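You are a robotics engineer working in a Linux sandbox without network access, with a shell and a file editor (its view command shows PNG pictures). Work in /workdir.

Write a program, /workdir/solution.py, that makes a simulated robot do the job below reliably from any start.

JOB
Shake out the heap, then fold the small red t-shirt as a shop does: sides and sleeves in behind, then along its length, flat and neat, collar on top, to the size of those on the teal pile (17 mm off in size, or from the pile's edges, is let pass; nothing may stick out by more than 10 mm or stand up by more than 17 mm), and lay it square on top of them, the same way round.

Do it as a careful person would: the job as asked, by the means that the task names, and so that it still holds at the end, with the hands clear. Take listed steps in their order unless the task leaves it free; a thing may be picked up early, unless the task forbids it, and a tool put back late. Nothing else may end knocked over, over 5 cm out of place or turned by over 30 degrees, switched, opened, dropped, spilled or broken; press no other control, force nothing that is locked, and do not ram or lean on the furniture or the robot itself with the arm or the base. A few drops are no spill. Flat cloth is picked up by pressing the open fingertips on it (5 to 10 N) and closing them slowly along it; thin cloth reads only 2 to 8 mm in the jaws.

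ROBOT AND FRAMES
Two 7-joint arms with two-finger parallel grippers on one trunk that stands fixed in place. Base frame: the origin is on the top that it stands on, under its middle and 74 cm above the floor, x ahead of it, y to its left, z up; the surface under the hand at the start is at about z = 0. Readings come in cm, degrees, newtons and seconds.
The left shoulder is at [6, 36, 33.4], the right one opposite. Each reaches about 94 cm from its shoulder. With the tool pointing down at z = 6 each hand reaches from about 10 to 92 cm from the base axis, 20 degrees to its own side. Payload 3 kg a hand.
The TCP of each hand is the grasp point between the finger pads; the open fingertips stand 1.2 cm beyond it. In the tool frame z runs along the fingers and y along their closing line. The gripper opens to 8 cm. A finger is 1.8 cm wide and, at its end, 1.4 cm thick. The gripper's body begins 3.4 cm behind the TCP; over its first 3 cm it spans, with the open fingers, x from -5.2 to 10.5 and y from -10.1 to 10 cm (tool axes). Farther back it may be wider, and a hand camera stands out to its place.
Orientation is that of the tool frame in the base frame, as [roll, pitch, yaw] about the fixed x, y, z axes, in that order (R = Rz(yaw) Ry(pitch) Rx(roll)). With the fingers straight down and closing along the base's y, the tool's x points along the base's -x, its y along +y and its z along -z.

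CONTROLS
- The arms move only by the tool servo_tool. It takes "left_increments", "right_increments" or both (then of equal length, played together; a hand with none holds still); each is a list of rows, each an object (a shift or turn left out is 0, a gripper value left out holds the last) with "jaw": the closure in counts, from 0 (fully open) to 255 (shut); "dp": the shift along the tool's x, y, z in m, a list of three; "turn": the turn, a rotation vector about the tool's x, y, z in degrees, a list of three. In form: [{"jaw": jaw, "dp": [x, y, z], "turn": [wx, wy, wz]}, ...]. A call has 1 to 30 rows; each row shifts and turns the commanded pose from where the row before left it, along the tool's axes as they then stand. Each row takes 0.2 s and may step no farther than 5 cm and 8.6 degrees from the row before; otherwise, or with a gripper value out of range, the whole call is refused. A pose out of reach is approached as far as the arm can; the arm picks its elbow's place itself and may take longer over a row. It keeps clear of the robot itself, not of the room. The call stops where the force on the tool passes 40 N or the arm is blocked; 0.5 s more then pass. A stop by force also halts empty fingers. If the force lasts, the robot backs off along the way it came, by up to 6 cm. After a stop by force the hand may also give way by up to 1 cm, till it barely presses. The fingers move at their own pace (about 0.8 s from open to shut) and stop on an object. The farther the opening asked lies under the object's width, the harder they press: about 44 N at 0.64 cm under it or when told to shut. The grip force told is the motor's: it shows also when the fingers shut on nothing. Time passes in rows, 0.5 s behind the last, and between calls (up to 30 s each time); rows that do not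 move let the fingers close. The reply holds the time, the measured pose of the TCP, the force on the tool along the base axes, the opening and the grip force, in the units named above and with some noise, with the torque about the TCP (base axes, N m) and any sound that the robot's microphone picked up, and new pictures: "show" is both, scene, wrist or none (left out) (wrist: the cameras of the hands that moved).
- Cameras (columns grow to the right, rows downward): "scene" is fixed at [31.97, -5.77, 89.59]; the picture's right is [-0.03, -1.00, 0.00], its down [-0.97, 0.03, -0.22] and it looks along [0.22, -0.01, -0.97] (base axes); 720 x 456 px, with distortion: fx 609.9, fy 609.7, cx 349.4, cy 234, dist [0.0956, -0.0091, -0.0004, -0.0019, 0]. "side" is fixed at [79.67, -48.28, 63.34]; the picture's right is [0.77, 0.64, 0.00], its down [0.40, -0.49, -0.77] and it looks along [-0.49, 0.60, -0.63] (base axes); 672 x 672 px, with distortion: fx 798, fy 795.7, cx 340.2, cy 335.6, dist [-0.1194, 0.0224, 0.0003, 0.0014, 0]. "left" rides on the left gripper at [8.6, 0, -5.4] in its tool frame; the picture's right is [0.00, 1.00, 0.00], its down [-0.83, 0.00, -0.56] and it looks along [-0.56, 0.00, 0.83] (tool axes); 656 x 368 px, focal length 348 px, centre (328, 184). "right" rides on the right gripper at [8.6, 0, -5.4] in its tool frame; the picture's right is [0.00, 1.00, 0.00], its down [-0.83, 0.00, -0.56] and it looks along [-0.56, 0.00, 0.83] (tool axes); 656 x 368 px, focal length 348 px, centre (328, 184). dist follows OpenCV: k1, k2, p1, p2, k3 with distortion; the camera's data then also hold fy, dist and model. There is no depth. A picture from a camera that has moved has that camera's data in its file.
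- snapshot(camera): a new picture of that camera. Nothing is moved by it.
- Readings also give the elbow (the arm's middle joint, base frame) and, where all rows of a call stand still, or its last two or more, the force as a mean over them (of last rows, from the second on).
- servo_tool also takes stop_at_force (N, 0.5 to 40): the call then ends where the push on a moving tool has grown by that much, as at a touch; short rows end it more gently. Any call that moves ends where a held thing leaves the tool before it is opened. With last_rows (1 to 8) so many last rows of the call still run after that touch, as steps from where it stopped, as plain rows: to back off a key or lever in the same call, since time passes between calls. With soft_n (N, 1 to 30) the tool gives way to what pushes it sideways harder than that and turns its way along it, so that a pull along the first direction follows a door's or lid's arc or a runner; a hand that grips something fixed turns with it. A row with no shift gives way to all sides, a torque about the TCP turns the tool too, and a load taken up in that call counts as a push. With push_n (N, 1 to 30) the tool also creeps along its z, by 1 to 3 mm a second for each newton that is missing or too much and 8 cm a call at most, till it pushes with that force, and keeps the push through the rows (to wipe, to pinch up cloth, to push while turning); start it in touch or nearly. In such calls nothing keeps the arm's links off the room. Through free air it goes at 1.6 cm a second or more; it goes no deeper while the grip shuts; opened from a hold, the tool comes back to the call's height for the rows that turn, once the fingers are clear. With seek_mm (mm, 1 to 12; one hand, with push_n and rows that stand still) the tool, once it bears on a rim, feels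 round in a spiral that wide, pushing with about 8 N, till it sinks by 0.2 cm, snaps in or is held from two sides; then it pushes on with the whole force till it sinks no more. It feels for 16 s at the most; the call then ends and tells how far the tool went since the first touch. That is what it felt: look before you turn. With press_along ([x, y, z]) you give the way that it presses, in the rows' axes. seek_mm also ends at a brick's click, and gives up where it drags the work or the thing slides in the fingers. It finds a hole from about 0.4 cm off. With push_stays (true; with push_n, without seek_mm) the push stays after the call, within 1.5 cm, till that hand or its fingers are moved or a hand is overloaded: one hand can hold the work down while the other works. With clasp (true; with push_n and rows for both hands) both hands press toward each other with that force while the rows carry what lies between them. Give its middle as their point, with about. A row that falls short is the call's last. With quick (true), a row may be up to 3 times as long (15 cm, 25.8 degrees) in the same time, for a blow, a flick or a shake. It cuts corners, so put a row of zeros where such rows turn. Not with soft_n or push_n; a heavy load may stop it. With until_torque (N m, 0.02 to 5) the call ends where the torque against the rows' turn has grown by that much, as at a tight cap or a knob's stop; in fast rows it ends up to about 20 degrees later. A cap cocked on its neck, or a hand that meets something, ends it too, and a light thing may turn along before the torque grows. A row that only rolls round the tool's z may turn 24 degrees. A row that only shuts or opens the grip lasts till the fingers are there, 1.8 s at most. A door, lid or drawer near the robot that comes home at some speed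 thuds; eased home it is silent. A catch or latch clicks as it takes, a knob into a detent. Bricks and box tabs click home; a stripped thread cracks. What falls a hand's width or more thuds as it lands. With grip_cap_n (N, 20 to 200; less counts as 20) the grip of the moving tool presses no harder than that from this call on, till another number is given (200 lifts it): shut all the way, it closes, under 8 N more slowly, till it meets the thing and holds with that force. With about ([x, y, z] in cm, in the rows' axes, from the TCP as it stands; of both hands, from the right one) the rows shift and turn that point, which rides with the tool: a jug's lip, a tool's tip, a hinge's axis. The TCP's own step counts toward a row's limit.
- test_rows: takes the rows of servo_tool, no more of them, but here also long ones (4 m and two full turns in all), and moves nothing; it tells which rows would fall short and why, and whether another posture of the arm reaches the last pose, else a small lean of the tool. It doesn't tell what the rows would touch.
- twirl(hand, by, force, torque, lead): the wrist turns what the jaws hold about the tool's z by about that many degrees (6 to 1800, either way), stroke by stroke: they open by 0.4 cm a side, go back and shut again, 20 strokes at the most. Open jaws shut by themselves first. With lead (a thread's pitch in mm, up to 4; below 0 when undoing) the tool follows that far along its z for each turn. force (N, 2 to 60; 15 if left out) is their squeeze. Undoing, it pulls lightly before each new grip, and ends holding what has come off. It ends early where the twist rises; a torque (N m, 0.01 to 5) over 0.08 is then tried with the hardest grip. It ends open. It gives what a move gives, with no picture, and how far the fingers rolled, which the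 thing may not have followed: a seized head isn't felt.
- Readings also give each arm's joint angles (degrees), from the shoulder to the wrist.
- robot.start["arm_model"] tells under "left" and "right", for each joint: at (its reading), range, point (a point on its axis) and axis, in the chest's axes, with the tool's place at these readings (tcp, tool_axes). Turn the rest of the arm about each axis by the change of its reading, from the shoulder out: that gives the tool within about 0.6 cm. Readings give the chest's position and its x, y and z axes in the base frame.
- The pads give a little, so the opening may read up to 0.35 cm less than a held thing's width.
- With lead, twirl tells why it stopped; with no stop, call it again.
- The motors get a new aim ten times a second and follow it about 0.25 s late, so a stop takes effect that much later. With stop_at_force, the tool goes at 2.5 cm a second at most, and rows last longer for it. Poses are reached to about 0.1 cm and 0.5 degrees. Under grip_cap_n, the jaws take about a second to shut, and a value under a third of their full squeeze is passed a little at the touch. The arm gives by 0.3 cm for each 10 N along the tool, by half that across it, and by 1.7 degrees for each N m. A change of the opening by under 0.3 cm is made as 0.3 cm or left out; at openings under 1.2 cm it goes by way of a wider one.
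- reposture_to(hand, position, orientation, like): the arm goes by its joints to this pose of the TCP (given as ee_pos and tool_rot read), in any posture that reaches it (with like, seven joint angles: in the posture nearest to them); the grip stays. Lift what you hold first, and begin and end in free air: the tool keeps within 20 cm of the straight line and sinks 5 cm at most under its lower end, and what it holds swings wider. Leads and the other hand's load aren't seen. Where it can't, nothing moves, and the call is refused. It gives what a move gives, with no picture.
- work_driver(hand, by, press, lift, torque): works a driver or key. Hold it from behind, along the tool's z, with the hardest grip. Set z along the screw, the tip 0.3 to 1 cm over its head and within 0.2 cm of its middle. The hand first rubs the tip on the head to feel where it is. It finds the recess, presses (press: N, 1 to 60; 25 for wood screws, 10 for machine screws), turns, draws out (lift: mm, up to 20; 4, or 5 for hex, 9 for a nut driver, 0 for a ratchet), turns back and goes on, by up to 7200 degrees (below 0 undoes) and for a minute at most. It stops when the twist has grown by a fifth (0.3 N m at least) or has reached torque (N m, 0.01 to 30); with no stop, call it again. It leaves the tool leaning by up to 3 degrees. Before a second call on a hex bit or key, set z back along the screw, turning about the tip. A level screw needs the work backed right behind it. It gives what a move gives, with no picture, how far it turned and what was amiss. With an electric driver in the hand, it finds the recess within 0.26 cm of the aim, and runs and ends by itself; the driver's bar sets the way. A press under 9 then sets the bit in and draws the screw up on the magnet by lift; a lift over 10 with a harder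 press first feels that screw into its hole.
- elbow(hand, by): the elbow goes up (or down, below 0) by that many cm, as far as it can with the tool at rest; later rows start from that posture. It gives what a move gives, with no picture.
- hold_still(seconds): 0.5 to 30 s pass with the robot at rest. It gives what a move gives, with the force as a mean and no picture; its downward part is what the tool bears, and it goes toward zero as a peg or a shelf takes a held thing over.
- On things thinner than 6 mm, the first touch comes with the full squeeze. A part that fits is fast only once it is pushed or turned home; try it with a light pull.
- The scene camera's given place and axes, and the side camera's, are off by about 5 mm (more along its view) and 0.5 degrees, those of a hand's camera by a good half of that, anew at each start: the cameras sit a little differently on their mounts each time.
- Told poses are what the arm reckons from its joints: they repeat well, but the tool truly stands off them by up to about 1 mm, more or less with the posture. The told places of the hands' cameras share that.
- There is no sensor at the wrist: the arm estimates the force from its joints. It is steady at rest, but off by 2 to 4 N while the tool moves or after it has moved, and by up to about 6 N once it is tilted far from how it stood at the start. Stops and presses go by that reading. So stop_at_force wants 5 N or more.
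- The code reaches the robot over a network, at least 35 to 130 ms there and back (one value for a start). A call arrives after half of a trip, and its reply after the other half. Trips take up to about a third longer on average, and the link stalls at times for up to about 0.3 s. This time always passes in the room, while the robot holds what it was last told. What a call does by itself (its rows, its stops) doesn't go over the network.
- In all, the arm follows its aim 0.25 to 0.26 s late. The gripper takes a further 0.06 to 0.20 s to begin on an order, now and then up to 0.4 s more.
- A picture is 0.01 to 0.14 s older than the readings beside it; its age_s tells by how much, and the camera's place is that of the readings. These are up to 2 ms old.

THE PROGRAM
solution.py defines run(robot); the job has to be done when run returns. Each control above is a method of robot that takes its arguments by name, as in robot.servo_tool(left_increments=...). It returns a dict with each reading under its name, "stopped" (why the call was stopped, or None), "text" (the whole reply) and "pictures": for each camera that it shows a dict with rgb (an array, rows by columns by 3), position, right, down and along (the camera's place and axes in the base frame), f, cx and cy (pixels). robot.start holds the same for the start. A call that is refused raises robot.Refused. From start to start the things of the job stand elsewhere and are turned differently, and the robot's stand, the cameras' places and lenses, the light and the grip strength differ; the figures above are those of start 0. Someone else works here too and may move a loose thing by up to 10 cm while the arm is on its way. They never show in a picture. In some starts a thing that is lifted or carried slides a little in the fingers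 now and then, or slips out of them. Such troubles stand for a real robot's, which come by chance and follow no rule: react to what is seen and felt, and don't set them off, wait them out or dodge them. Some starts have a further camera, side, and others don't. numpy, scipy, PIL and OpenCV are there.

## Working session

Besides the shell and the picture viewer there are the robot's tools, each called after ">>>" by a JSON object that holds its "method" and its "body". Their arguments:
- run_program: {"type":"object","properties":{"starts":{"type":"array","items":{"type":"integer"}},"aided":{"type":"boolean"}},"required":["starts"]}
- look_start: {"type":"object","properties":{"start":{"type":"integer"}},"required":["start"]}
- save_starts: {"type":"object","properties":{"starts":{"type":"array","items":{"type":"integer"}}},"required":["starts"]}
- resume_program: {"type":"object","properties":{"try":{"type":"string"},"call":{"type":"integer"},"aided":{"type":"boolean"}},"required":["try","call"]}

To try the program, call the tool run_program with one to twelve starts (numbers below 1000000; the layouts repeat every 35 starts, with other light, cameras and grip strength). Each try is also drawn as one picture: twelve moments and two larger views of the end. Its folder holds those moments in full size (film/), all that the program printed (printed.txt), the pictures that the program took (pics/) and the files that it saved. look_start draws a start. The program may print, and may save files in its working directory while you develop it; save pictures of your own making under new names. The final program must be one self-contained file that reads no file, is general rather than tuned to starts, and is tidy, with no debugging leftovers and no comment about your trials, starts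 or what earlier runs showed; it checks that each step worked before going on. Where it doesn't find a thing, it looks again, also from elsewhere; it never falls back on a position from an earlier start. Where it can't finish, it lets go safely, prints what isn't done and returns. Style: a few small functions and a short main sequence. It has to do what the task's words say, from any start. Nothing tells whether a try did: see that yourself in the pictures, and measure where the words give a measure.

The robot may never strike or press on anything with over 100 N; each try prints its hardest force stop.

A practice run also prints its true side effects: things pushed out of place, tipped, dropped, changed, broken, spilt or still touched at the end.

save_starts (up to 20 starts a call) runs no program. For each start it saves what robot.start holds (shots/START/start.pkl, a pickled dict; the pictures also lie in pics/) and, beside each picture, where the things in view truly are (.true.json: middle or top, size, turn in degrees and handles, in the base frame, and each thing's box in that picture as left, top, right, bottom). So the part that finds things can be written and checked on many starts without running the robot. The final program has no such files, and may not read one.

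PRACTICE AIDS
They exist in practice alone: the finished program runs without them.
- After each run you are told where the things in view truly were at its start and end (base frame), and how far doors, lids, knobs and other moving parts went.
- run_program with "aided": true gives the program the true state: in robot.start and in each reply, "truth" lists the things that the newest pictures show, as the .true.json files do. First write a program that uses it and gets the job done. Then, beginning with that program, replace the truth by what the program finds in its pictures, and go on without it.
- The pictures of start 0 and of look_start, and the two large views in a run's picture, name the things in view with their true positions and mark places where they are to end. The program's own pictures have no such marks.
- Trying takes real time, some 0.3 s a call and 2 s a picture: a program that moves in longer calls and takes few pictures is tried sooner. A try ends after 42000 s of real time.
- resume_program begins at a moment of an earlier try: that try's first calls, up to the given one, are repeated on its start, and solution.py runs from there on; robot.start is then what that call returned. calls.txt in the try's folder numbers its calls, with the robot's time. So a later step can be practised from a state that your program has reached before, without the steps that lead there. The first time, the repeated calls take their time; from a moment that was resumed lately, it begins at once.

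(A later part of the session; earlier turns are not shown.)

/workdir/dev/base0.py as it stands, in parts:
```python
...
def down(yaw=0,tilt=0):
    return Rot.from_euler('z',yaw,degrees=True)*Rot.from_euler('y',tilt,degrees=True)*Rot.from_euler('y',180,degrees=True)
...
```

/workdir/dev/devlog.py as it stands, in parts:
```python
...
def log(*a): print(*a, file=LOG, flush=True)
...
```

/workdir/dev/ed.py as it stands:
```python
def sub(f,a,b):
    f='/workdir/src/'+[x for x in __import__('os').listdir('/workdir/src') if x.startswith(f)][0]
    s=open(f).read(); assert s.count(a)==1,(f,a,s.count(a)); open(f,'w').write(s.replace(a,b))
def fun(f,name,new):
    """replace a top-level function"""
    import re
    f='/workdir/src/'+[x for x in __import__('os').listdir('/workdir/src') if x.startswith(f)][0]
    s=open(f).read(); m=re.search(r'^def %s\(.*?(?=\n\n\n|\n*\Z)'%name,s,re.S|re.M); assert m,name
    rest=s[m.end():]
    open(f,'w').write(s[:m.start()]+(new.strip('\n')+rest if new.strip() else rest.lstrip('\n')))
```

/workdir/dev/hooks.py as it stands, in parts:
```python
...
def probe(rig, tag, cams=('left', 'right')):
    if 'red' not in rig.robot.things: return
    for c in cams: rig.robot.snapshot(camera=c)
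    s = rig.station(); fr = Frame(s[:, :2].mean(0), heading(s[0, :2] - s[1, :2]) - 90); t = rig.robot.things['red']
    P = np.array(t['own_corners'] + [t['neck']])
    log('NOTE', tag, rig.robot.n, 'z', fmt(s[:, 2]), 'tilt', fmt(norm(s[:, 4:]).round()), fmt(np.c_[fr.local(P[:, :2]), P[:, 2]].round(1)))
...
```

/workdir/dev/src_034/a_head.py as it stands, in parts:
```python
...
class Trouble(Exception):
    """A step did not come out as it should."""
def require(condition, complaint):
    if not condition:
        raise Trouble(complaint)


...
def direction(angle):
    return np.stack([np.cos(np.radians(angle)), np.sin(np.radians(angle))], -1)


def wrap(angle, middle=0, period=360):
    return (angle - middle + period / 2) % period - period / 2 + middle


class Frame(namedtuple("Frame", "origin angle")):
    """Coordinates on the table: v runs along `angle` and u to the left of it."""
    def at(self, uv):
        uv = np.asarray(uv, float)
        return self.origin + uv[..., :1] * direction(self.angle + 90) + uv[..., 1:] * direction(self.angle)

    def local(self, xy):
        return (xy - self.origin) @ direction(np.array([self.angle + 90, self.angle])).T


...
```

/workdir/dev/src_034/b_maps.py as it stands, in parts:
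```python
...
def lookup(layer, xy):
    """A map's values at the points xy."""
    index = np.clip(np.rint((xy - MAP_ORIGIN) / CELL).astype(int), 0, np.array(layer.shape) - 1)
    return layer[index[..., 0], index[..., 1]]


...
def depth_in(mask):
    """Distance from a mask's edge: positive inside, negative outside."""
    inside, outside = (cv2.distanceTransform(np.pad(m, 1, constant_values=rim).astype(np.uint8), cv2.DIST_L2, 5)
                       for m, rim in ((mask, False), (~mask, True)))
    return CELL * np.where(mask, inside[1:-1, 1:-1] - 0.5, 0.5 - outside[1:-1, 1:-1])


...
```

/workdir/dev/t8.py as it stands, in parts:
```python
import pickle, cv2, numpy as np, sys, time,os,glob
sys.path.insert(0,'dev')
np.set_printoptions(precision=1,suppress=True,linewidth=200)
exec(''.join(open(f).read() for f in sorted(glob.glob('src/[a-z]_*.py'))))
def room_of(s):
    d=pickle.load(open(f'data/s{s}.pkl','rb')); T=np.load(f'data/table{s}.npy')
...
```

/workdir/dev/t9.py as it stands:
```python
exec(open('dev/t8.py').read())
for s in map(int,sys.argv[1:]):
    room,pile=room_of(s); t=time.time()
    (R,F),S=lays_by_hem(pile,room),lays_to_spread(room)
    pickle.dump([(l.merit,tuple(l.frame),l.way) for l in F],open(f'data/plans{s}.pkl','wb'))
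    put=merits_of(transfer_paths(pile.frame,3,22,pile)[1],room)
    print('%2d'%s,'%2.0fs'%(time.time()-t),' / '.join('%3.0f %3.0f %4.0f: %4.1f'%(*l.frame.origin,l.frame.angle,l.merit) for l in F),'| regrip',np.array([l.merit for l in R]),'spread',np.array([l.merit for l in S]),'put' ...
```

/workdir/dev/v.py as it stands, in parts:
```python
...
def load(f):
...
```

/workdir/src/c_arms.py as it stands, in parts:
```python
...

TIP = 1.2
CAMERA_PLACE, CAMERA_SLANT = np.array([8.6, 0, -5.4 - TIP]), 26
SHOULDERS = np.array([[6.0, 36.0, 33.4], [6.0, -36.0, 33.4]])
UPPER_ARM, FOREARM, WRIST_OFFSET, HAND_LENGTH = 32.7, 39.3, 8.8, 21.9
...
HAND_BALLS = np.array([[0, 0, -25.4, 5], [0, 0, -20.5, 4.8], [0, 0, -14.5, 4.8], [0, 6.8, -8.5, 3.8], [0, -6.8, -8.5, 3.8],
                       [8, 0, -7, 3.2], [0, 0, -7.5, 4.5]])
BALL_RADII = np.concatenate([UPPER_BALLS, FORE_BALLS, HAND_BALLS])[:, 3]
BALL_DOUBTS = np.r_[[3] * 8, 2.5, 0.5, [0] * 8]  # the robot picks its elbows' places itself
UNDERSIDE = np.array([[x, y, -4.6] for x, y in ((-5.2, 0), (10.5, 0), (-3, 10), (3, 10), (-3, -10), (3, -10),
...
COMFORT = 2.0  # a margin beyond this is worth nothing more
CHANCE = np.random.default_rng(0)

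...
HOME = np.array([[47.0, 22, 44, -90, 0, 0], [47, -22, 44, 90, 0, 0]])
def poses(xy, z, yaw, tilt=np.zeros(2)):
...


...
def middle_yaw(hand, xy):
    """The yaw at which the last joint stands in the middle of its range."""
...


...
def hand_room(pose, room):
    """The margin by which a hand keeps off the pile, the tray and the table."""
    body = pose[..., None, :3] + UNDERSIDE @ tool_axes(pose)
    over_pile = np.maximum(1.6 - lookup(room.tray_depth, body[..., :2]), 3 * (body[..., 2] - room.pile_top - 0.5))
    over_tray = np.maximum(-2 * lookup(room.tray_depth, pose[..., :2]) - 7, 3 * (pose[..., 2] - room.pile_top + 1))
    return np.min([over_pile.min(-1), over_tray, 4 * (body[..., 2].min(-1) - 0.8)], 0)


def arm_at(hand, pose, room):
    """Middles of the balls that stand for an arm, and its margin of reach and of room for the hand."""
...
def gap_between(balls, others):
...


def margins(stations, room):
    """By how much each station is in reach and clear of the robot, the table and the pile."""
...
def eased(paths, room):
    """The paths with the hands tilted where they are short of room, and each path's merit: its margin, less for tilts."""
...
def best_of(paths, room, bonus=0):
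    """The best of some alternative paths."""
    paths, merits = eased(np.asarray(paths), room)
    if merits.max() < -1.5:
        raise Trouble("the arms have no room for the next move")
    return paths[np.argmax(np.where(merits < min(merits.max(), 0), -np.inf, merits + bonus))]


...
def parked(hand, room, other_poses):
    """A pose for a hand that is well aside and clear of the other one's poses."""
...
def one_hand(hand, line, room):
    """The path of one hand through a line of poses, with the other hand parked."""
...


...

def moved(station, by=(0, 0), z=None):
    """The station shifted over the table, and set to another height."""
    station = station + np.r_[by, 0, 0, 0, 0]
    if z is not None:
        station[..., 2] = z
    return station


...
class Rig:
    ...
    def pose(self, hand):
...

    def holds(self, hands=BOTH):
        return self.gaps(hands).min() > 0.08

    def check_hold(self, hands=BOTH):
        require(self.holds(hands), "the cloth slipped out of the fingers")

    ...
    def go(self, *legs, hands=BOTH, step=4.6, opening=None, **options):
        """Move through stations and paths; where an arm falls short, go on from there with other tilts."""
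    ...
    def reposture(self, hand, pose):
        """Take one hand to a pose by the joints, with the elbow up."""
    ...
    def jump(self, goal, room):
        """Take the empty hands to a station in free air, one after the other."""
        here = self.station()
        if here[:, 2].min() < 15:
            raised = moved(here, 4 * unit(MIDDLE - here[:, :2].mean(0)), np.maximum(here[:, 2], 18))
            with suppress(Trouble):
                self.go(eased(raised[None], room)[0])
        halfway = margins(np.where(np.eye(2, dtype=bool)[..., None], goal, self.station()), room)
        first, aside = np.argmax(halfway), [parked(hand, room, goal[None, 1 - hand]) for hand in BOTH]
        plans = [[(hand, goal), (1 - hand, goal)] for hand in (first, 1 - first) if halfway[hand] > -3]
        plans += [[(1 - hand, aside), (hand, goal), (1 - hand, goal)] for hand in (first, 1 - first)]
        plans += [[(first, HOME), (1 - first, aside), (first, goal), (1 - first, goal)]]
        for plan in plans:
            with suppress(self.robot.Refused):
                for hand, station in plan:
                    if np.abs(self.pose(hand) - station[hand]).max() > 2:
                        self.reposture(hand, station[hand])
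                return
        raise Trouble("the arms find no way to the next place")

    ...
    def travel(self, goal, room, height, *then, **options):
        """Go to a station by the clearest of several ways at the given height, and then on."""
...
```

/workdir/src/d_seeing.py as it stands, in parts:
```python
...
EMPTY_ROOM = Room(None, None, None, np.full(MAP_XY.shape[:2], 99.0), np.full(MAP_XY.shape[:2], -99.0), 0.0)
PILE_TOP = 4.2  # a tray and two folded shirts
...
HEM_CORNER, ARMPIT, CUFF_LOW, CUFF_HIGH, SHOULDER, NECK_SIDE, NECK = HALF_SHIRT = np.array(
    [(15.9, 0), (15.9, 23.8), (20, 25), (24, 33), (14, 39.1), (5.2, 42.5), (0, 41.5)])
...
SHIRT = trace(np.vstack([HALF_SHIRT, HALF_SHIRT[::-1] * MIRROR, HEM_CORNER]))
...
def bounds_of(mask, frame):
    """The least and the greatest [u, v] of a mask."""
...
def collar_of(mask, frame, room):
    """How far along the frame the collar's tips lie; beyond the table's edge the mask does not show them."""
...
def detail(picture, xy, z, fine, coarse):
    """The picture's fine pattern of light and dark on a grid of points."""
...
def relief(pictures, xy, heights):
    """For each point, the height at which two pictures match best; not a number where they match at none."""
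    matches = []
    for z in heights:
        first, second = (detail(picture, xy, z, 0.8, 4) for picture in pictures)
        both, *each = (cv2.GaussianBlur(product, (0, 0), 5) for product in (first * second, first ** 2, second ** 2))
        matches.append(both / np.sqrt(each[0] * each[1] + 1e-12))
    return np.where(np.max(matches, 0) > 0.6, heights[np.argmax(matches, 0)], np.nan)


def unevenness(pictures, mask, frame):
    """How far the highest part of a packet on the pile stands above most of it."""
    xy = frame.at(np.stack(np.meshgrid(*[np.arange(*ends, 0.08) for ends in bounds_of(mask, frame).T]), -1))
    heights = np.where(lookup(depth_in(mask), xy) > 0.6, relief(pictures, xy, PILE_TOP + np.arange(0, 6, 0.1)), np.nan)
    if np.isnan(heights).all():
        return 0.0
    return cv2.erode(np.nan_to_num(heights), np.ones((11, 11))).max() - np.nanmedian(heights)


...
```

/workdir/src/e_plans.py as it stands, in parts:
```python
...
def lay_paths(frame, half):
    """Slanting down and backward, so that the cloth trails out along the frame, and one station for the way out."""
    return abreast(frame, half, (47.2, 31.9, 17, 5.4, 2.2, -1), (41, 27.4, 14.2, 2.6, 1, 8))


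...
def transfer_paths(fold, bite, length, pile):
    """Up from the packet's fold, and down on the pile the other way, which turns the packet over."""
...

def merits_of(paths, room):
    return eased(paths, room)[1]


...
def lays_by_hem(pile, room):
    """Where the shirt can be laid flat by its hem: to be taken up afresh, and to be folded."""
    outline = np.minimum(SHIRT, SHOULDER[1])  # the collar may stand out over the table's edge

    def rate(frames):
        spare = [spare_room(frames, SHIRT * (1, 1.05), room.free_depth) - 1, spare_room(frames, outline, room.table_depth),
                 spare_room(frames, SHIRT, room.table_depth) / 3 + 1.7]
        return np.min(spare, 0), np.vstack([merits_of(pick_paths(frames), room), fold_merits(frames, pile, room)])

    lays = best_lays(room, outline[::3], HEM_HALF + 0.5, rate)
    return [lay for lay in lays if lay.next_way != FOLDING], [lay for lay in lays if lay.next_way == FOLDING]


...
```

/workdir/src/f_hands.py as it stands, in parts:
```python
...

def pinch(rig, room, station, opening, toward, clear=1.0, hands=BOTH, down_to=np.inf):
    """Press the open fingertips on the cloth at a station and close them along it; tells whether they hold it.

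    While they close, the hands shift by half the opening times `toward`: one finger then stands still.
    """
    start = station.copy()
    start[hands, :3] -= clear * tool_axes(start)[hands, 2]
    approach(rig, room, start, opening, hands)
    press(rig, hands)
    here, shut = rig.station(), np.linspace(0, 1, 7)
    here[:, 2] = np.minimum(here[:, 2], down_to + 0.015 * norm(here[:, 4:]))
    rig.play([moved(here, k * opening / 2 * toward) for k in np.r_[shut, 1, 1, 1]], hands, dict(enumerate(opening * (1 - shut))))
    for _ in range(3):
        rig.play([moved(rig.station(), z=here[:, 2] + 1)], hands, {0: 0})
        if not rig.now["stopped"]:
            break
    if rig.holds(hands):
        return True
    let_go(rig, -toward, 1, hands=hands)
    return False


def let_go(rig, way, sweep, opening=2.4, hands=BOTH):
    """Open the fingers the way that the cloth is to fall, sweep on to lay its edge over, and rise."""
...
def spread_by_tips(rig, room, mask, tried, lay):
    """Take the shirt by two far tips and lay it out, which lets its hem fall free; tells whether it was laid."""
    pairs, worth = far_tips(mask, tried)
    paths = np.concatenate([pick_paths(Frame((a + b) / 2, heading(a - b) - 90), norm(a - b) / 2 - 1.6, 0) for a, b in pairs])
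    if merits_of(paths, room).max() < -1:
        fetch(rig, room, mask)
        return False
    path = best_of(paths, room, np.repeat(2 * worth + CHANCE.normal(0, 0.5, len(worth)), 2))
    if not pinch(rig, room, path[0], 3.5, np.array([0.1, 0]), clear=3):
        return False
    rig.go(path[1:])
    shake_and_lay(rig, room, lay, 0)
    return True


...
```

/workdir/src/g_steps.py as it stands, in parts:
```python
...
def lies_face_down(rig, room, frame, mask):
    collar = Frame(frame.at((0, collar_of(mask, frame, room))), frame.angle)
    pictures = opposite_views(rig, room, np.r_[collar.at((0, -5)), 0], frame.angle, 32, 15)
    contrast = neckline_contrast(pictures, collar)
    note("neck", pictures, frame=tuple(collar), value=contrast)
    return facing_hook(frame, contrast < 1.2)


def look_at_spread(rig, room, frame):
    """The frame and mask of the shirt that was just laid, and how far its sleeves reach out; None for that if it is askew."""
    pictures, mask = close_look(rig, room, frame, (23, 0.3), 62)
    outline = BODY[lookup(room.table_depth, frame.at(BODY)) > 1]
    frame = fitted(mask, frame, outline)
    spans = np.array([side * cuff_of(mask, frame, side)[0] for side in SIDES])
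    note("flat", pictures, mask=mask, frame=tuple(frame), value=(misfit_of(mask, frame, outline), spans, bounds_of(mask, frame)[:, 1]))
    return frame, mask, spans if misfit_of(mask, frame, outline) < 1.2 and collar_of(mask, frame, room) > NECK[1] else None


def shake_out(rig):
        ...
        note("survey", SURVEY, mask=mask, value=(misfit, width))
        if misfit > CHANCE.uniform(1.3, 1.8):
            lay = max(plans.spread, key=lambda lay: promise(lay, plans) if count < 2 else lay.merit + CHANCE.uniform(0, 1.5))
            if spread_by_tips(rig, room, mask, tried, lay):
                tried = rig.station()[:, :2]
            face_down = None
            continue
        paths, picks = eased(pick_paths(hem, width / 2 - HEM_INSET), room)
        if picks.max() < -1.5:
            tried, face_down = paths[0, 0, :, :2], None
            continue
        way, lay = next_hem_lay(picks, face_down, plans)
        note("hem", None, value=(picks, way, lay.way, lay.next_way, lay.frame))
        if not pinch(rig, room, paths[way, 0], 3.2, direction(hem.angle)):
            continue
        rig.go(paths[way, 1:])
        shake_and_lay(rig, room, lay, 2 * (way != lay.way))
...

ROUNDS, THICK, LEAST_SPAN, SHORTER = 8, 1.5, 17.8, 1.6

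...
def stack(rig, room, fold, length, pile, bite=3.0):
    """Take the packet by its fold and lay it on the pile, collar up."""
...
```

```bash
cd /workdir && cat > /tmp/q.py <<'EOF'
exec(open('dev/t8.py').read())
import re
out={}
for f in sorted(glob.glob('runs/03[56]_*/log.txt')):
    d=os.path.dirname(f); hem=None
    for l in open(f):
        if l.startswith('NOTE hem'): hem=[float(v) for v in re.findall(r'-?\d+\.?\d*',l)][1:]
        if l.startswith('LOOK') and l.split()[2]=='flat':
            D=pickle.load(open(d+'/look%02d.pkl'%int(l.split()[1]),'rb')); p=Frame(np.array(hem[-3:-1]),hem[-1]); a=Frame(*D['frame'])
            out.setdefault(hem[2]!=hem[3],[]).append(np.r_[p.local(a.origin),wrap(a.angle-p.angle)])
for k,v in out.items(): print(k,len(v),np.mean(v,0),np.std(v,0))
def un2(pictures, mask, frame, sig, thr, er):
    xy = frame.at(np.stack(np.meshgrid(*[np.arange(*ends, 0.08) for ends in bounds_of(mask, frame).T]), -1)); heights=PILE_TOP + np.arange(0, 6, 0.1); matches=[]
    for z in heights:
        first, second = (detail(picture, xy, z, 0.8, 4) for picture in pictures)
        both, *each = (cv2.GaussianBlur(product, (0, 0), 5) for product in (first * second, first ** 2, second ** 2))
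        matches.append(cv2.GaussianBlur(both / np.sqrt(each[0] * each[1] + 1e-12),(0,0),sig))
    M=np.max(matches,0); ins=lookup(depth_in(mask), xy) > 1.0
    h=np.where((M>thr)&ins,heights[np.argmax(matches,0)],np.nan)
    return cv2.erode(np.nan_to_num(h), np.ones((er, er))).max() - np.nanmedian(h), np.nanmedian(h), np.median(M[ins]), np.isfinite(h).sum()/ins.sum()
for f in sorted(glob.glob('runs/0[23][456789]_*/log.txt')):
    for l in open(f):
        if l.startswith('LOOK') and l.split()[2]=='pile':
            D=pickle.load(open(os.path.dirname(f)+'/look%02d.pkl'%int(l.split()[1]),'rb'))
            if 'mask' not in D or not D['truth']: continue
            for p in D['pictures']: p['rgb']=p['rgb'].astype(np.float32)
            print(f[5:8],f[14:-8],D['truth']['top_z'],'%.1f'%unevenness(D['pictures'],D['mask'],Frame(*D['frame'])),np.round(un2(D['pictures'],D['mask'],Frame(*D['frame']),6,0.6,11),2).tolist(),end=' | ')
EOF
python /tmp/q.py 2>/dev/null
```

```text
True 44 [ 0.1 -0.7  0.4] [1.1 0.6 2.5]
False 1 [-0.3  0.3  2.3] [0. 0. 0.]
024 61 8.5 1.4 [0.9, 5.5, 0.62, 0.57] | 026 61 9.4 2.3 [1.5, 6.7, 0.56, 0.41] | 028 70 8.6 0.9 [0.8, 6.8, 0.7, 0.74] | 028 70 7.9 0.9 [0.8, 6.9, 0.73, 0.81] | 028 75 8.7 1.3 [1.1, 6.4, 0.77, 0.84] | 028 75 7.7 1.1 [1.0, 6.4, 0.82, 0.9] | 028 78 8.3 1.3 [1.1, 6.0, 0.75, 0.83] | 028 78 7.9 1.1 [1.1, 6.4, 0.75, 0.86] | 028 87 8.2 1.1 [1.0, 7.0, 0.83, 0.83] | 028 87 7.3 0.7 [0.6, 6.7, 0.87, 0.9] | 028 94 8.2 2.6 [0.6, 6.2, 0.68, 0.72] | 028 94 7.6 0.8 [0.6, 6.6, 0.73, 0.84] | 029 107 7.5 1.9 [0.5, 6.3, 0.72, 0.8] | 029 112 7.5 0.6 [0.5, 7.1, 0.82, 0.8] | 029 114 8.3 1.5 [1.4, 6.7, 0.76, 0.85] | 029 136 7.5 0.6 [0.6, 6.8, 0.72, 0.79] | 034 140 8.1 1.2 [1.1, 6.6, 0.71, 0.8] | 034 145 8.6 1.7 [1.6, 6.7, 0.7, 0.69] | 035 210 8.0 1.1 [1.0,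 6.9, 0.86, 0.84] | 035 213 7.7 0.5 [0.3, 7.3, 0.57, 0.4] | 035 215 8.1 1.0 [0.9, 7.5, 0.83, 0.82] | 035 218 7.7 0.9 [0.8, 6.7, 0.65, 0.66] | 035 219 7.7 0.9 [0.8, 6.6, 0.76, 0.83] | 035 235 8.2 1.5 [1.2, 7.1, 0.75, 0.82] | 036 247 7.8 0.8 [0.8, 7.4, 0.8, 0.84] | 036 249 8.4 1.5 [1.5, 6.1, 0.7, 0.74] | 036 251 7.5 1.6 [0.5, 6.5, 0.78, 0.86] | 036 257 8.0 0.9 [0.8, 7.2, 0.83, 0.82] | 036 260 7.4 3.4 [0.3, 6.4, 0.81, 0.86] | 036 260 8.0 3.4 [1.2, 6.7, 0.82, 0.82] | 036 274 7.9 0.6 [-5.3, 5.3, 0.28, 0.01] | 036 278 7.7 0.7 [0.6, 7.5, 0.75, 0.8] | 
```

```bash
cd /workdir && cat > /tmp/ed6.py <<'EOF'
exec(open('/workdir/dev/ed.py').read())
sub('d',"matches.append(both / np.sqrt(each[0] * each[1] + 1e-12))","matches.append(cv2.GaussianBlur(both / np.sqrt(each[0] * each[1] + 1e-12), (0, 0), 6))")
sub('d',"lookup(depth_in(mask), xy) > 0.6, relief","lookup(depth_in(mask), xy) > 1, relief")
sub('c',"    return np.min([over_pile.min(-1), over_tray, 4 * (body[..., 2].min(-1) - 0.8)], 0)",
"""    margin = np.min([over_pile.min(-1), over_tray, 4 * (body[..., 2].min(-1) - 0.8)], 0)
    return np.minimum(margin, 3 * margin)""")
sub('c',"    if merits.max() < -1.5:\n        raise Trouble(\"the arms have no room for the next move\")\n","    require(merits.max() > LEAST_MERIT, \"the arms have no room for the next move\")\n")
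sub('c',"CHANCE = np.random","LEAST_MERIT = -4.0  # the model is cautious: down to this, the arms mostly find a way\nCHANCE = np.random")
sub('c',"[8, 0, -7, 3.2], [0, 0, -7.5, 4.5]])","[8, 0, -7, 3.2], [0, 0, -7.5, 4.5], [0, 0, -2, 2.5]])")
sub('c',"2.5, 0.5, [0] * 8]","2.5, 0.5, [0] * 9]")
s=open('/workdir/src/c_arms.py').read()
a=s.index("        halfway = margins(np.where(np.eye(2"); b=s.index("        raise Trouble(\"the arms find no way")
s=s[:a]+'''        aside = np.array([parked(hand, room, goal[None, 1 - hand]) for hand in BOTH])
        plans = [plan for hand in BOTH for plan in (
            [(hand, goal), (1 - hand, goal)], [(1 - hand, aside), (hand, goal), (1 - hand, goal)],
            [(hand, HOME), (1 - hand, aside), (hand, goal), (1 - hand, goal)])]
        for plan in sorted(plans, key=lambda plan: 1.5 * len(plan) - min(least_gap(self.station(), plan), 3)):
            with suppress(self.robot.Refused):
                for hand, station in plan:
                    if np.abs(self.pose(hand) - station[hand]).max() > 2:
                        self.reposture(hand, station[hand])
                return
'''+s[b:]
s=s.replace('''def moved(station''','''def least_gap(station, moves):
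    """How near the arms come to each other if, from a station on, one hand after the other goes to its place in another."""
    gaps = []
    for hand, goal in moves:
        path = np.linspace(station, np.where(np.arange(2)[:, None] == hand, goal, station), 7)[1:]
        gaps.append(gap_between(*(arm_at(side, path[:, side], EMPTY_ROOM)[0] for side in BOTH)))
        station = path[-1]
    return np.min(gaps)


def moved(station''')
open('/workdir/src/c_arms.py','w').write(s)
sub('e',"(47.2, 31.9, 17, 5.4, 2.2, -1)","(47.5, 32.4, 17.6, 6, 2.8, 0)")
sub('e','''def merits_of(paths, room):''','''def single_transfers(path, room):
    """The ways for one hand to follow the middle of a two-handed path, the left hand's first."""
    line = path.mean(1)
    yaws = [(hand, wrap(line[:, 3] + turn, middle_yaw(hand, line[:, :2]))) for hand, turn in product(BOTH, (90, -90))]
    return np.array([one_hand(hand, poses(line, line[:, 2], yaw), room) for hand, yaw in yaws])


def merits_of(paths, room):''')
sub('e',"    outline = np.minimum(SHIRT, SHOULDER[1])  # the collar may stand out over the table's edge\n",
"    outline = np.minimum(SHIRT, SHOULDER[1])  # the collar may stand out over the table's edge\n    room = room._replace(tray_depth=room.tray_depth + 0.5)  # the cloth does not land just where it should\n")
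sub('f',"clear=1.0, hands=BOTH, down_to=np.inf):","clear=1.0, hands=BOTH, down_to=np.inf, least=EMPTY_GAP):")
sub('f',"    if rig.holds(hands):\n        return True","    if rig.gaps(hands).min() > least:\n        return True")
sub('c','''    def holds(self, hands=BOTH):
        return self.gaps(hands).min() > 0.08

''','')
sub('c','require(self.holds(hands),','require(self.gaps(hands).min() > EMPTY_GAP,')
sub('c','TIP = 1.2\n','TIP = 1.2\nEMPTY_GAP = 0.08  # shut fingers read less than this with no cloth between them\n')
sub('f',"if merits_of(paths, room).max() < -1:","if merits_of(paths, room).max() < -2:")
sub('g',"if picks.max() < -1.5:","if picks.max() < LEAST_MERIT:")
sub('g',"frame.at((0, collar_of(mask, frame, room))), frame.angle)\n    pictures","frame.at((0, max(collar_of(mask, frame, room), NECK_SIDE[1]))), frame.angle)\n    pictures")
sub('g',"collar_of(mask, frame, room) > NECK[1] else","collar_of(mask, frame, room) > NECK[1] + 0.2 else")
fun('g','stack','''def plan_transfer(room, fold, length, pile, bite):
    """The hands that take the packet to the pile, both where they can, and their paths up and down."""
    lift, put = transfer_paths(fold, bite, length, pile)
    paths, merits = eased(np.concatenate([lift, put], 1), room)
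    hands = BOTH
    if merits.max() < LEAST_MERIT:
        paths, merits = eased(single_transfers(np.concatenate([lift[0], put[0]]), room), room)
        require(merits.max() > LEAST_MERIT, "no hand reaches both the packet and the pile")
        hands = (merits.argmax() // 2,)
    return hands, *np.split(paths[merits.argmax()], [lift.shape[1]])


def stack(rig, room, fold, length, pile):
    """Take the packet by all layers of its fold and lay it on the pile, collar up."""
    for bite, down_to in ((3, 0.95), (3.3, 0.8), (3.3, 0.7)):
        hands, lift, put = plan_transfer(room, fold, length, pile, bite)
        if pinch(rig, room, lift[0], bite + 1.5, direction(fold.angle), 2.2, hands, down_to, 0.32):
            break
    else:
        raise Trouble("the fingers do not get hold of the packet")
    probe(rig, "pinched")
    rig.go(lift[1:], hands=hands, step=2)
    if hands == BOTH:
        rig.travel(put[0], room, length + 6, step=2)
    else:
        rig.go(put[0], hands=hands, step=2)
    probe(rig, "over")
    rig.check_hold(hands)
    rig.go(put[1:], hands=hands, step=1.6)
    rig.check_hold(hands)
    probe(rig, "put")
    let_go(rig, -direction(pile.frame.angle), 0, 3, hands)
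''')
sub('g',"8, 1.5, 17.8, 1.6","8, 1.5, 17.8, 1.4")
EOF
python /tmp/ed6.py; (python dev/t9.py 4 5 6 10 16 > /tmp/t9a.txt &  python dev/t9.py 18 20 27 29 3 > /tmp/t9b.txt; wait); cat /tmp/t9a.txt /tmp/t9b.txt; grep -h "NOTE pile" runs/03[56]*/log.txt | cut -d']' -f3;  grep -h "force on the tool" runs/036*/log.txt | grep "^#" | sed 's/real [0-9]* clk [0-9.]* //; s/, /,/g; s/ J .*//' | cut -c1-230
```

```text
 4 20s  55 -34   88: -4.8 /  59   2 -102: -0.2 | regrip [ 3.3 -4.9 -0.   3.3] spread [ 1.9  3.3  3.  -4.3] put [-22.3  -0.3]
 5 21s  23  -2  -39: -0.7 /  23  17  -67: -4.5 | regrip [ 1.8 -3.4 -1.6  0. ] spread [ 0.3  1.3 -0.3 -4.2] put [  1.3 -15.6]
 6 23s  23  -3  -39: -0.3 /  47 -34  111: -4.3 | regrip [ 1.7 -3.2  0.6  0.6] spread [ 0.9  1.9  0.3 -2.4] put [  1.1 -15.8]
10 20s  53 -29  103: -0.4 /  53   1 -104:  1.0 | regrip [ 3.3 -2.4  1.9  3.4] spread [ 2.1  3.3  2.8 -1.9] put [-23.8 -12.4]
16 19s  34 -20    1: -0.4 /  55  -2  -98: -4.0 | regrip [ 3.3 -6.5  0.5  3.3] spread [ 1.9  3.3  3.3 -2.9] put [ -1.3 -10.8]
18 18s  35 -22    4: -1.2 /  58  -3 -103: -4.5 | regrip [ 3.2 -6.5 -1.   3.3] spread [ 1.3  3.3  3.  -5.9] put [-2.8 -8. ]
20 21s  17   1  -29: -1.1 /  44  12 -119: -4.8 | regrip [ 0.1 -1.1 -1.4 -0.6] spread [-0.5 -0.3 -2.9 -2.9] put [  1.  -13.7]
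27 27s  20   2    0:  0.5 /  45  19 -102: -0.2 | regrip [2.7 1.3 2.1 2.5] spread [0.7 0.6 1.  0.5] put [ -7.3 -24.9]
29 25s  23   1  -29:  2.3 /  46 -22  102:  0.3 | regrip [3.1 1.8 2.3 2.1] spread [1.8 1.9 1.5 1.4] put [ -4.8 -21.1]
 3 28s  20  -5   17:  0.1 /  45  20 -103: -0.6 | regrip [ 1.7 -0.8  2.   1.9] spread [ 0.   0.1 -0.4 -0.4] put [ -3.5 -22.2]
 [0.46 -0.07 1.03 1.13
 [-0.04 -0.5 -0.21 2.09
 [0.5 -0.5 -0.43 0.91
 [0.25 -0.7 0.63 0.99
 [-0.72 -0.6 0.82 1.04
 [-1.8 -1.62 1.57 1.05
 [-0.59 -0.41 0.29 0.57
 [-2.68 -0.89 1.93 1.03
 [-0.19 -0.6 0.39 0.23
 [-0.13 -0.6 0.31 0.28
 [0.81 -0.65 0.71 -0.75
 [0.4 -0.75 1.05 0.75
 [0.13 -0.29 0.91 -0.06
 [0.74 -0.59 1.28 0.57
#36 l [19.3,-8.0,47.0,-3.8,-3.7,-11.1] F[2.4,-3.1,-1.0] g0.44 r [61.6,-10.6,47.0,176.4,21.7,-18.1] F[-4.2,0.5,-1.3] g0.32 stopped in row 24 (left hand): the force on the tool changed ['stop_at_force'] 26 servo
#116 l [14.8,-9.7,0.5,-32.2,-11.6,7.7] F[1.5,-1.9,1.0] g3.4 r [37.9,-33.0,0.4,148.0,-7.7,6.0] F[-0.9,-1.5,2.5] g3.42 stopped in row 1 (right hand): the force on the tool passed  ['push_n'] 4 servo
#36 l [44.8,-6.8,47.0,-41.0,0.9,-15.2] F[1.4,-2.4,-0.3] g0.29 r [61.9,-21.7,47.0,138.9,-0.1,-0.0] F[-3.5,3.2,-0.8] g0.35 stopped in row 9 (left hand): the force on the tool changed  ['stop_at_force'] 30 servo
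#454 l [43.1,-3.6,47.1,-48.3,3.8,-4.6] F[0.9,-2.5,-1.1] g0.42 r [62.9,-25.7,46.9,131.7,-0.1,0.1] F[-3.2,2.5,-1.0] g0.42 stopped in row 12 (left hand): the force on the tool changed ['stop_at_force'] 27 servo
#490 l [29.6,-5.0,46.9,-48.2,-0.1,-0.3] F[2.9,-2.5,-0.7] g0.26 r [60.1,-39.0,46.9,131.7,-0.3,0.2] F[-4.1,1.4,-1.3] g0.4 stopped in row 10 (left hand): the force on the tool changed ['stop_at_force'] 10 servo
#263 l [26.7,5.4,47.1,-17.9,1.2,7.3] F[3.4,-1.7,-0.3] g0.6 r [66.3,-7.2,47.0,162.4,25.7,-8.4] F[-2.5,0.5,0.6] g0.32 stopped in row 24 (left hand): the force on the tool changed ['stop_at_force'] 27 servo
#35 l [37.5,0.7,47.0,-44.6,1.0,-0.6] F[0.5,0.0,-0.4] g0.27 r [67.7,-29.1,46.9,135.2,-0.4,0.4] F[-4.0,3.4,-2.4] g0.37 stopped in row 24 (left hand): the force on the tool changed ['stop_at_force'] 26 servo
#147 l [25.9,-17.6,0.3,-51.3,-0.0,-0.1] F[-0.9,0.3,1.6] g0.32 r [43.6,-39.2,0.5,129.0,0.6,0.1] F[-0.4,1.1,0.1] g0.35 stopped in row 10 (right hand): the force on the tool passed [] 10 servo
#194 l [39.0,4.0,0.4,-106.0,2.9,9.1] F[-1.7,1.9,4.1] g3.36 r [23.0,-22.8,0.8,73.6,-8.2,-30.5] F[-1.7,-0.5,-0.5] g3.39 stopped in row 7 (right hand): the force on the tool passed  ['push_n'] 7 servo
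#286 l [36.3,-12.9,47.0,-50.2,4.7,-6.3] F[-0.4,-0.7,0.0] g0.19 r [54.4,-34.1,47.0,129.8,-0.4,0.0] F[-1.7,1.2,-1.5] g0.18 stopped in row 6 (left hand): the force on the tool changed  ['stop_at_force'] 23 servo
#356 l [23.1,-14.2,47.0,-50.1,-0.0,-0.0] F[-0.6,0.8,-2.2] g0.35 r [50.7,-47.1,47.0,129.9,-0.3,0.0] F[-1.8,1.3,-1.2] g0.27 stopped in row 6 (right hand): the force on the tool changed ['stop_at_force'] 8 servo
#480 l [37.1,-9.9,22.7,21.3,-18.4,-6.5] F[-2.1,0.8,-1.2] g3.94 r [42.0,-20.1,47.1,-0.1,-45.1,-0.0] F[-0.6,0.1,-0.9] g3.95 stopped (right hand): the force on the tool passed its limit ['hand','position','orientation','like'] 0 repo
#35 l [20.6,-9.7,47.0,2.0,-7.2,-30.7] F[3.6,-1.6,-1.5] g0.32 r [63.7,-8.4,47.1,181.7,8.9,0.5] F[-3.8,0.5,-0.9] g0.2 stopped in row 25 (right hand): the force on the tool change ['stop_at_force'] 26 servo
#138 l [24.1,-24.4,0.5,-27.4,12.6,-6.1] F[0.3,-1.0,1.3] g3.59 r [37.0,-30.7,0.3,152.9,-8.3,4.8] F[2.0,0.3,1.5] g3.65 stopped in row 7 (right hand): the force on the tool passed  ['push_n'] 7 servo
#139 l [24.1,-24.5,0.5,-27.3,12.7,-5.9] F[0.0,-0.8,2.1] g3.59 r [37.0,-30.7,0.4,153.1,-8.0,5.2] F[0.4,0.7,1.1] g3.64 stopped in row 4 (right hand): the force on the tool passed  ['push_n'] 4 servo
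#35 l [17.3,-10.5,47.1,9.4,-10.1,-16.7] F[4.6,0.3,1.5] g0.4 r [60.9,-3.2,46.9,189.5,21.3,21.8] F[-2.6,-2.1,0.5] g0.25 stopped in row 27 (left hand): the force on the tool changed ['stop_at_force'] 27 servo
#96 l [25.7,14.3,0.5,-20.9,-13.0,4.7] F[0.5,1.5,7.2] g0.23 r [57.7,9.7,0.3,159.7,-4.3,2.0] F[0.7,-0.1,1.3] g0.32 stopped in row 8 (left hand): the force on the tool passed i [] 10 servo
#266 l [22.2,-0.5,47.0,-20.4,2.4,-1.0] F[1.9,-0.7,-0.3] g0.25 r [50.0,-10.6,46.9,160.1,-0.3,0.0] F[-0.8,-0.2,2.4] g0.63 stopped in row 14 (left hand): the force on the tool changed ['stop_at_force'] 30 servo
#301 l [16.3,1.7,47.1,-20.1,-14.5,5.3] F[3.7,-1.1,1.0] g0.27 r [56.0,-12.8,47.0,160.2,-0.2,0.4] F[-4.0,-0.4,0.1] g0.38 stopped in row 13 (right hand): the force on the tool change ['stop_at_force'] 15 servo
#463 l [26.9,14.0,0.4,-26.1,-12.6,6.1] F[-1.7,1.3,20.1] g0.23 r [58.5,5.9,0.5,153.9,-0.0,0.2] F[-1.0,-2.3,2.8] g0.21 stopped in row 10 (left hand): the force on the tool passed  [] 10 servo
#69 l [51.9,-2.1,47.0,-84.5,0.0,-0.1] F[-0.8,-2.5,-0.1] g0.28 r [54.7,-30.7,47.0,95.7,0.1,-0.1] F[-0.9,1.2,0.5] g0.34 stopped in row 5 (left hand): the force on the tool changed  ['stop_at_force'] 5 servo
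#35 l [35.3,-4.9,47.1,-60.8,0.6,-1.0] F[0.7,-2.1,-1.3] g0.41 r [56.2,-42.6,46.9,118.8,-0.1,0.2] F[-0.5,3.1,-0.3] g0.24 stopped in row 25 (right hand): the force on the tool change ['stop_at_force'] 26 servo
#200 l [50.7,1.2,47.1,-59.3,-0.1,0.1] F[1.4,-3.5,-0.6] g0.38 r [72.1,-35.1,47.0,120.5,-0.2,-0.0] F[-0.6,2.6,-0.6] g0.34 stopped in row 7 (left hand): the force on the tool changed  ['stop_at_force'] 9 servo
#299 l [38.2,-9.7,0.4,-86.8,-0.5,9.5] F[1.1,-1.5,0.4] g0.31 r [39.8,-36.6,0.5,93.6,-1.2,14.0] F[0.2,-1.7,4.1] g0.26 stopped in row 8 (right hand): the force on the tool passed  [] 10 servo
#349 l [62.0,-4.5,47.0,-87.9,0.7,-10.5] F[1.4,-4.7,-1.9] g0.29 r [63.3,-33.7,47.0,92.1,-0.0,0.2] F[1.3,1.9,0.0] g0.22 stopped in row 3 (left hand): the force on the tool changed  ['stop_at_force'] 3 servo
#36 l [19.4,1.1,47.1,-20.0,-3.5,1.1] F[3.5,-0.3,0.4] g0.42 r [56.9,-12.4,47.0,160.2,32.6,-11.8] F[-3.3,-0.4,-1.3] g0.24 stopped in row 24 (right hand): the force on the tool change ['stop_at_force'] 28 servo
#202 l [17.8,-1.6,47.0,-13.4,-7.1,1.5] F[4.2,-1.2,0.5] g0.45 r [59.9,-11.6,47.0,166.9,40.4,-9.7] F[-2.4,1.7,1.0] g0.32 stopped in row 8 (left hand): the force on the tool changed  ['stop_at_force'] 9 servo
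#35 l [59.1,9.7,47.1,-161.5,19.6,-9.1] F[-2.0,-0.4,-1.1] g0.43 r [21.0,-2.8,47.0,18.5,-1.6,-7.9] F[5.2,-0.8,-2.8] g0.3 stopped in row 24 (right hand): the force on the tool change ['stop_at_force'] 28 servo
#92 l [29.3,15.3,0.6,-123.9,14.1,21.3] F[0.4,1.1,5.1] g0.24 r [18.7,-14.1,0.6,55.9,-13.9,-21.5] F[1.2,0.5,3.2] g0.24 stopped in row 7 (left hand): the force on the tool passed i [] 10 servo
#128 l [23.6,-19.0,0.4,-34.2,8.2,-5.6] F[1.0,0.3,2.4] g0.32 r [35.9,-26.3,0.4,146.0,-11.3,7.9] F[0.2,-0.7,10.3] g0.54 stopped in row 6 (right hand): the force on the tool passed  [] 10 servo
#309 l [58.3,12.3,47.1,-162.6,20.2,2.4] F[-1.8,-1.6,-0.8] g0.27 r [21.5,0.6,46.9,17.2,-7.3,-2.2] F[3.1,0.4,-1.6] g0.19 stopped in row 23 (left hand): the force on the tool changed ['stop_at_force'] 29 servo
#345 l [61.3,13.2,46.9,-162.2,27.8,9.1] F[-1.7,-0.1,-0.3] g0.32 r [18.4,-0.5,47.0,17.9,-8.5,-2.9] F[4.1,-0.3,-0.5] g0.32 stopped in row 11 (left hand): the force on the tool changed ['stop_at_force'] 11 servo
#528 l [32.6,12.5,0.5,-118.7,-0.1,-0.2] F[1.4,-0.4,3.3] g0.35 r [19.6,-16.7,0.8,61.0,-15.0,-27.8] F[1.0,0.7,-1.2] g0.19 stopped in row 8 (right hand): the force on the tool passed  [] 10 servo
#35 l [62.2,15.4,47.0,-170.8,17.5,-2.4] F[-1.0,-0.4,-1.6] g0.55 r [23.3,9.4,47.0,8.7,-4.5,5.8] F[2.7,0.7,-1.4] g0.26 stopped in row 22 (left hand): the force on the tool changed ['stop_at_force'] 28 servo
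#68 l [31.8,6.0,47.0,-26.3,-0.0,0.2] F[2.7,0.3,-1.4] g0.22 r [57.6,-6.7,47.0,153.8,0.1,0.3] F[-2.1,1.0,-1.1] g0.24 stopped in row 5 (left hand): the force on the tool changed  ['stop_at_force'] 5 servo
#216 l [30.3,11.6,0.3,1.7,0.1,-0.1] F[-0.4,1.1,0.6] g0.29 r [58.5,12.8,0.3,181.4,-4.7,-0.2] F[-0.4,0.4,0.6] g0.38 stopped in row 8 (left hand): the force on the tool passed i [] 10 servo
#271 l [26.0,11.3,0.5,-116.5,9.0,17.5] F[-0.7,-0.4,6.1] g0.22 r [19.3,-19.0,0.8,64.0,-14.1,-28.6] F[-0.6,-0.2,1.5] g0.22 stopped in row 8 (right hand): the force on the tool passed  [] 10 servo
#36 l [24.6,-6.3,47.0,-16.2,3.2,-0.7] F[2.2,-0.5,0.4] g0.37 r [64.5,-17.9,47.1,164.0,24.5,-7.2] F[0.0,1.0,-1.3] g0.18 stopped in row 24 (left hand): the force on the tool changed ['stop_at_force'] 27 servo
```

```bash
cd /workdir; ls; wc -l src/*; cat dev/build.sh; cat dev/e35.py; cat dev/hooks.py; cat dev/ed.py
```

```text
data
dev
pics
runs
shots
solution.py
src
start0
viz
   70 src/a_head.py
  122 src/b_maps.py
  344 src/c_arms.py
  256 src/d_seeing.py
  153 src/e_plans.py
  139 src/f_hands.py
  236 src/g_steps.py
 1320 total
cd /workdir; cat src/[a-z]_*.py dev/devlog.py dev/hooks.py ${1:-dev/exp.py} > solution.py; cd /tmp && python -c "exec(open('/workdir/solution.py').read())"
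rm -rf /workdir/dev/claims; mkdir /workdir/dev/claims
def experiment(rig):
    global RIG, ROUNDS, ATTEMPTS
    RIG = rig; ATTEMPTS = 2; ROUNDS = 7
    main(rig.robot)
RIG = None
def fmt(v):
    if isinstance(v, (list, tuple, np.ndarray)): return '[' + ' '.join(fmt(x) for x in v) + ']'
    return ('%.2f' % v).rstrip('0').rstrip('.') if isinstance(v, (float, np.floating)) else str(v)
def note(tag, pictures, value=None, **kw):
    if pictures: save(RIG, tag, pictures, value=value, **kw)
    log('NOTE', tag, RIG.robot.n, fmt(value), 'top', (RIG.robot.things.get('red') or {}).get('top_z') if pictures else '')
def truth_down(frame):
    c = frame.local(np.array(RIG.robot.things['red']['own_corners'])[:, :2]); return bool(c[0, 0] < c[1, 0])
def facing_hook(frame, said):
    if 'red' in RIG.robot.things and said != truth_down(frame): log('NOTE FACING WRONG'); return not said
    return said
def plan_hook(room, pile, plans):
    pickle.dump(dict(room=tuple(room), pile=(tuple(pile.frame), pile.width, pile.length)), open('room.pkl', 'wb'))
    log('PILE', fmt(pile)); log('PLAN', fmt([l[:4] for p in plans[1:] for l in p])); return plans
def probe(rig, tag, cams=('left', 'right')):
    if 'red' not in rig.robot.things: return
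    for c in cams: rig.robot.snapshot(camera=c)
    s = rig.station(); fr = Frame(s[:, :2].mean(0), heading(s[0, :2] - s[1, :2]) - 90); t = rig.robot.things['red']
    P = np.array(t['own_corners'] + [t['neck']])
    log('NOTE', tag, rig.robot.n, 'z', fmt(s[:, 2]), 'tilt', fmt(norm(s[:, 4:]).round()), fmt(np.c_[fr.local(P[:, :2]), P[:, 2]].round(1)))
def survey_hook(p):
    global SURVEY; SURVEY = p
def sub(f,a,b):
    f='/workdir/src/'+[x for x in __import__('os').listdir('/workdir/src') if x.startswith(f)][0]
    s=open(f).read(); assert s.count(a)==1,(f,a,s.count(a)); open(f,'w').write(s.replace(a,b))
def fun(f,name,new):
    """replace a top-level function"""
    import re
    f='/workdir/src/'+[x for x in __import__('os').listdir('/workdir/src') if x.startswith(f)][0]
    s=open(f).read(); m=re.search(r'^def %s\(.*?(?=\n\n\n|\n*\Z)'%name,s,re.S|re.M); assert m,name
    rest=s[m.end():]
    open(f,'w').write(s[:m.start()]+(new.strip('\n')+rest if new.strip() else rest.lstrip('\n')))
```

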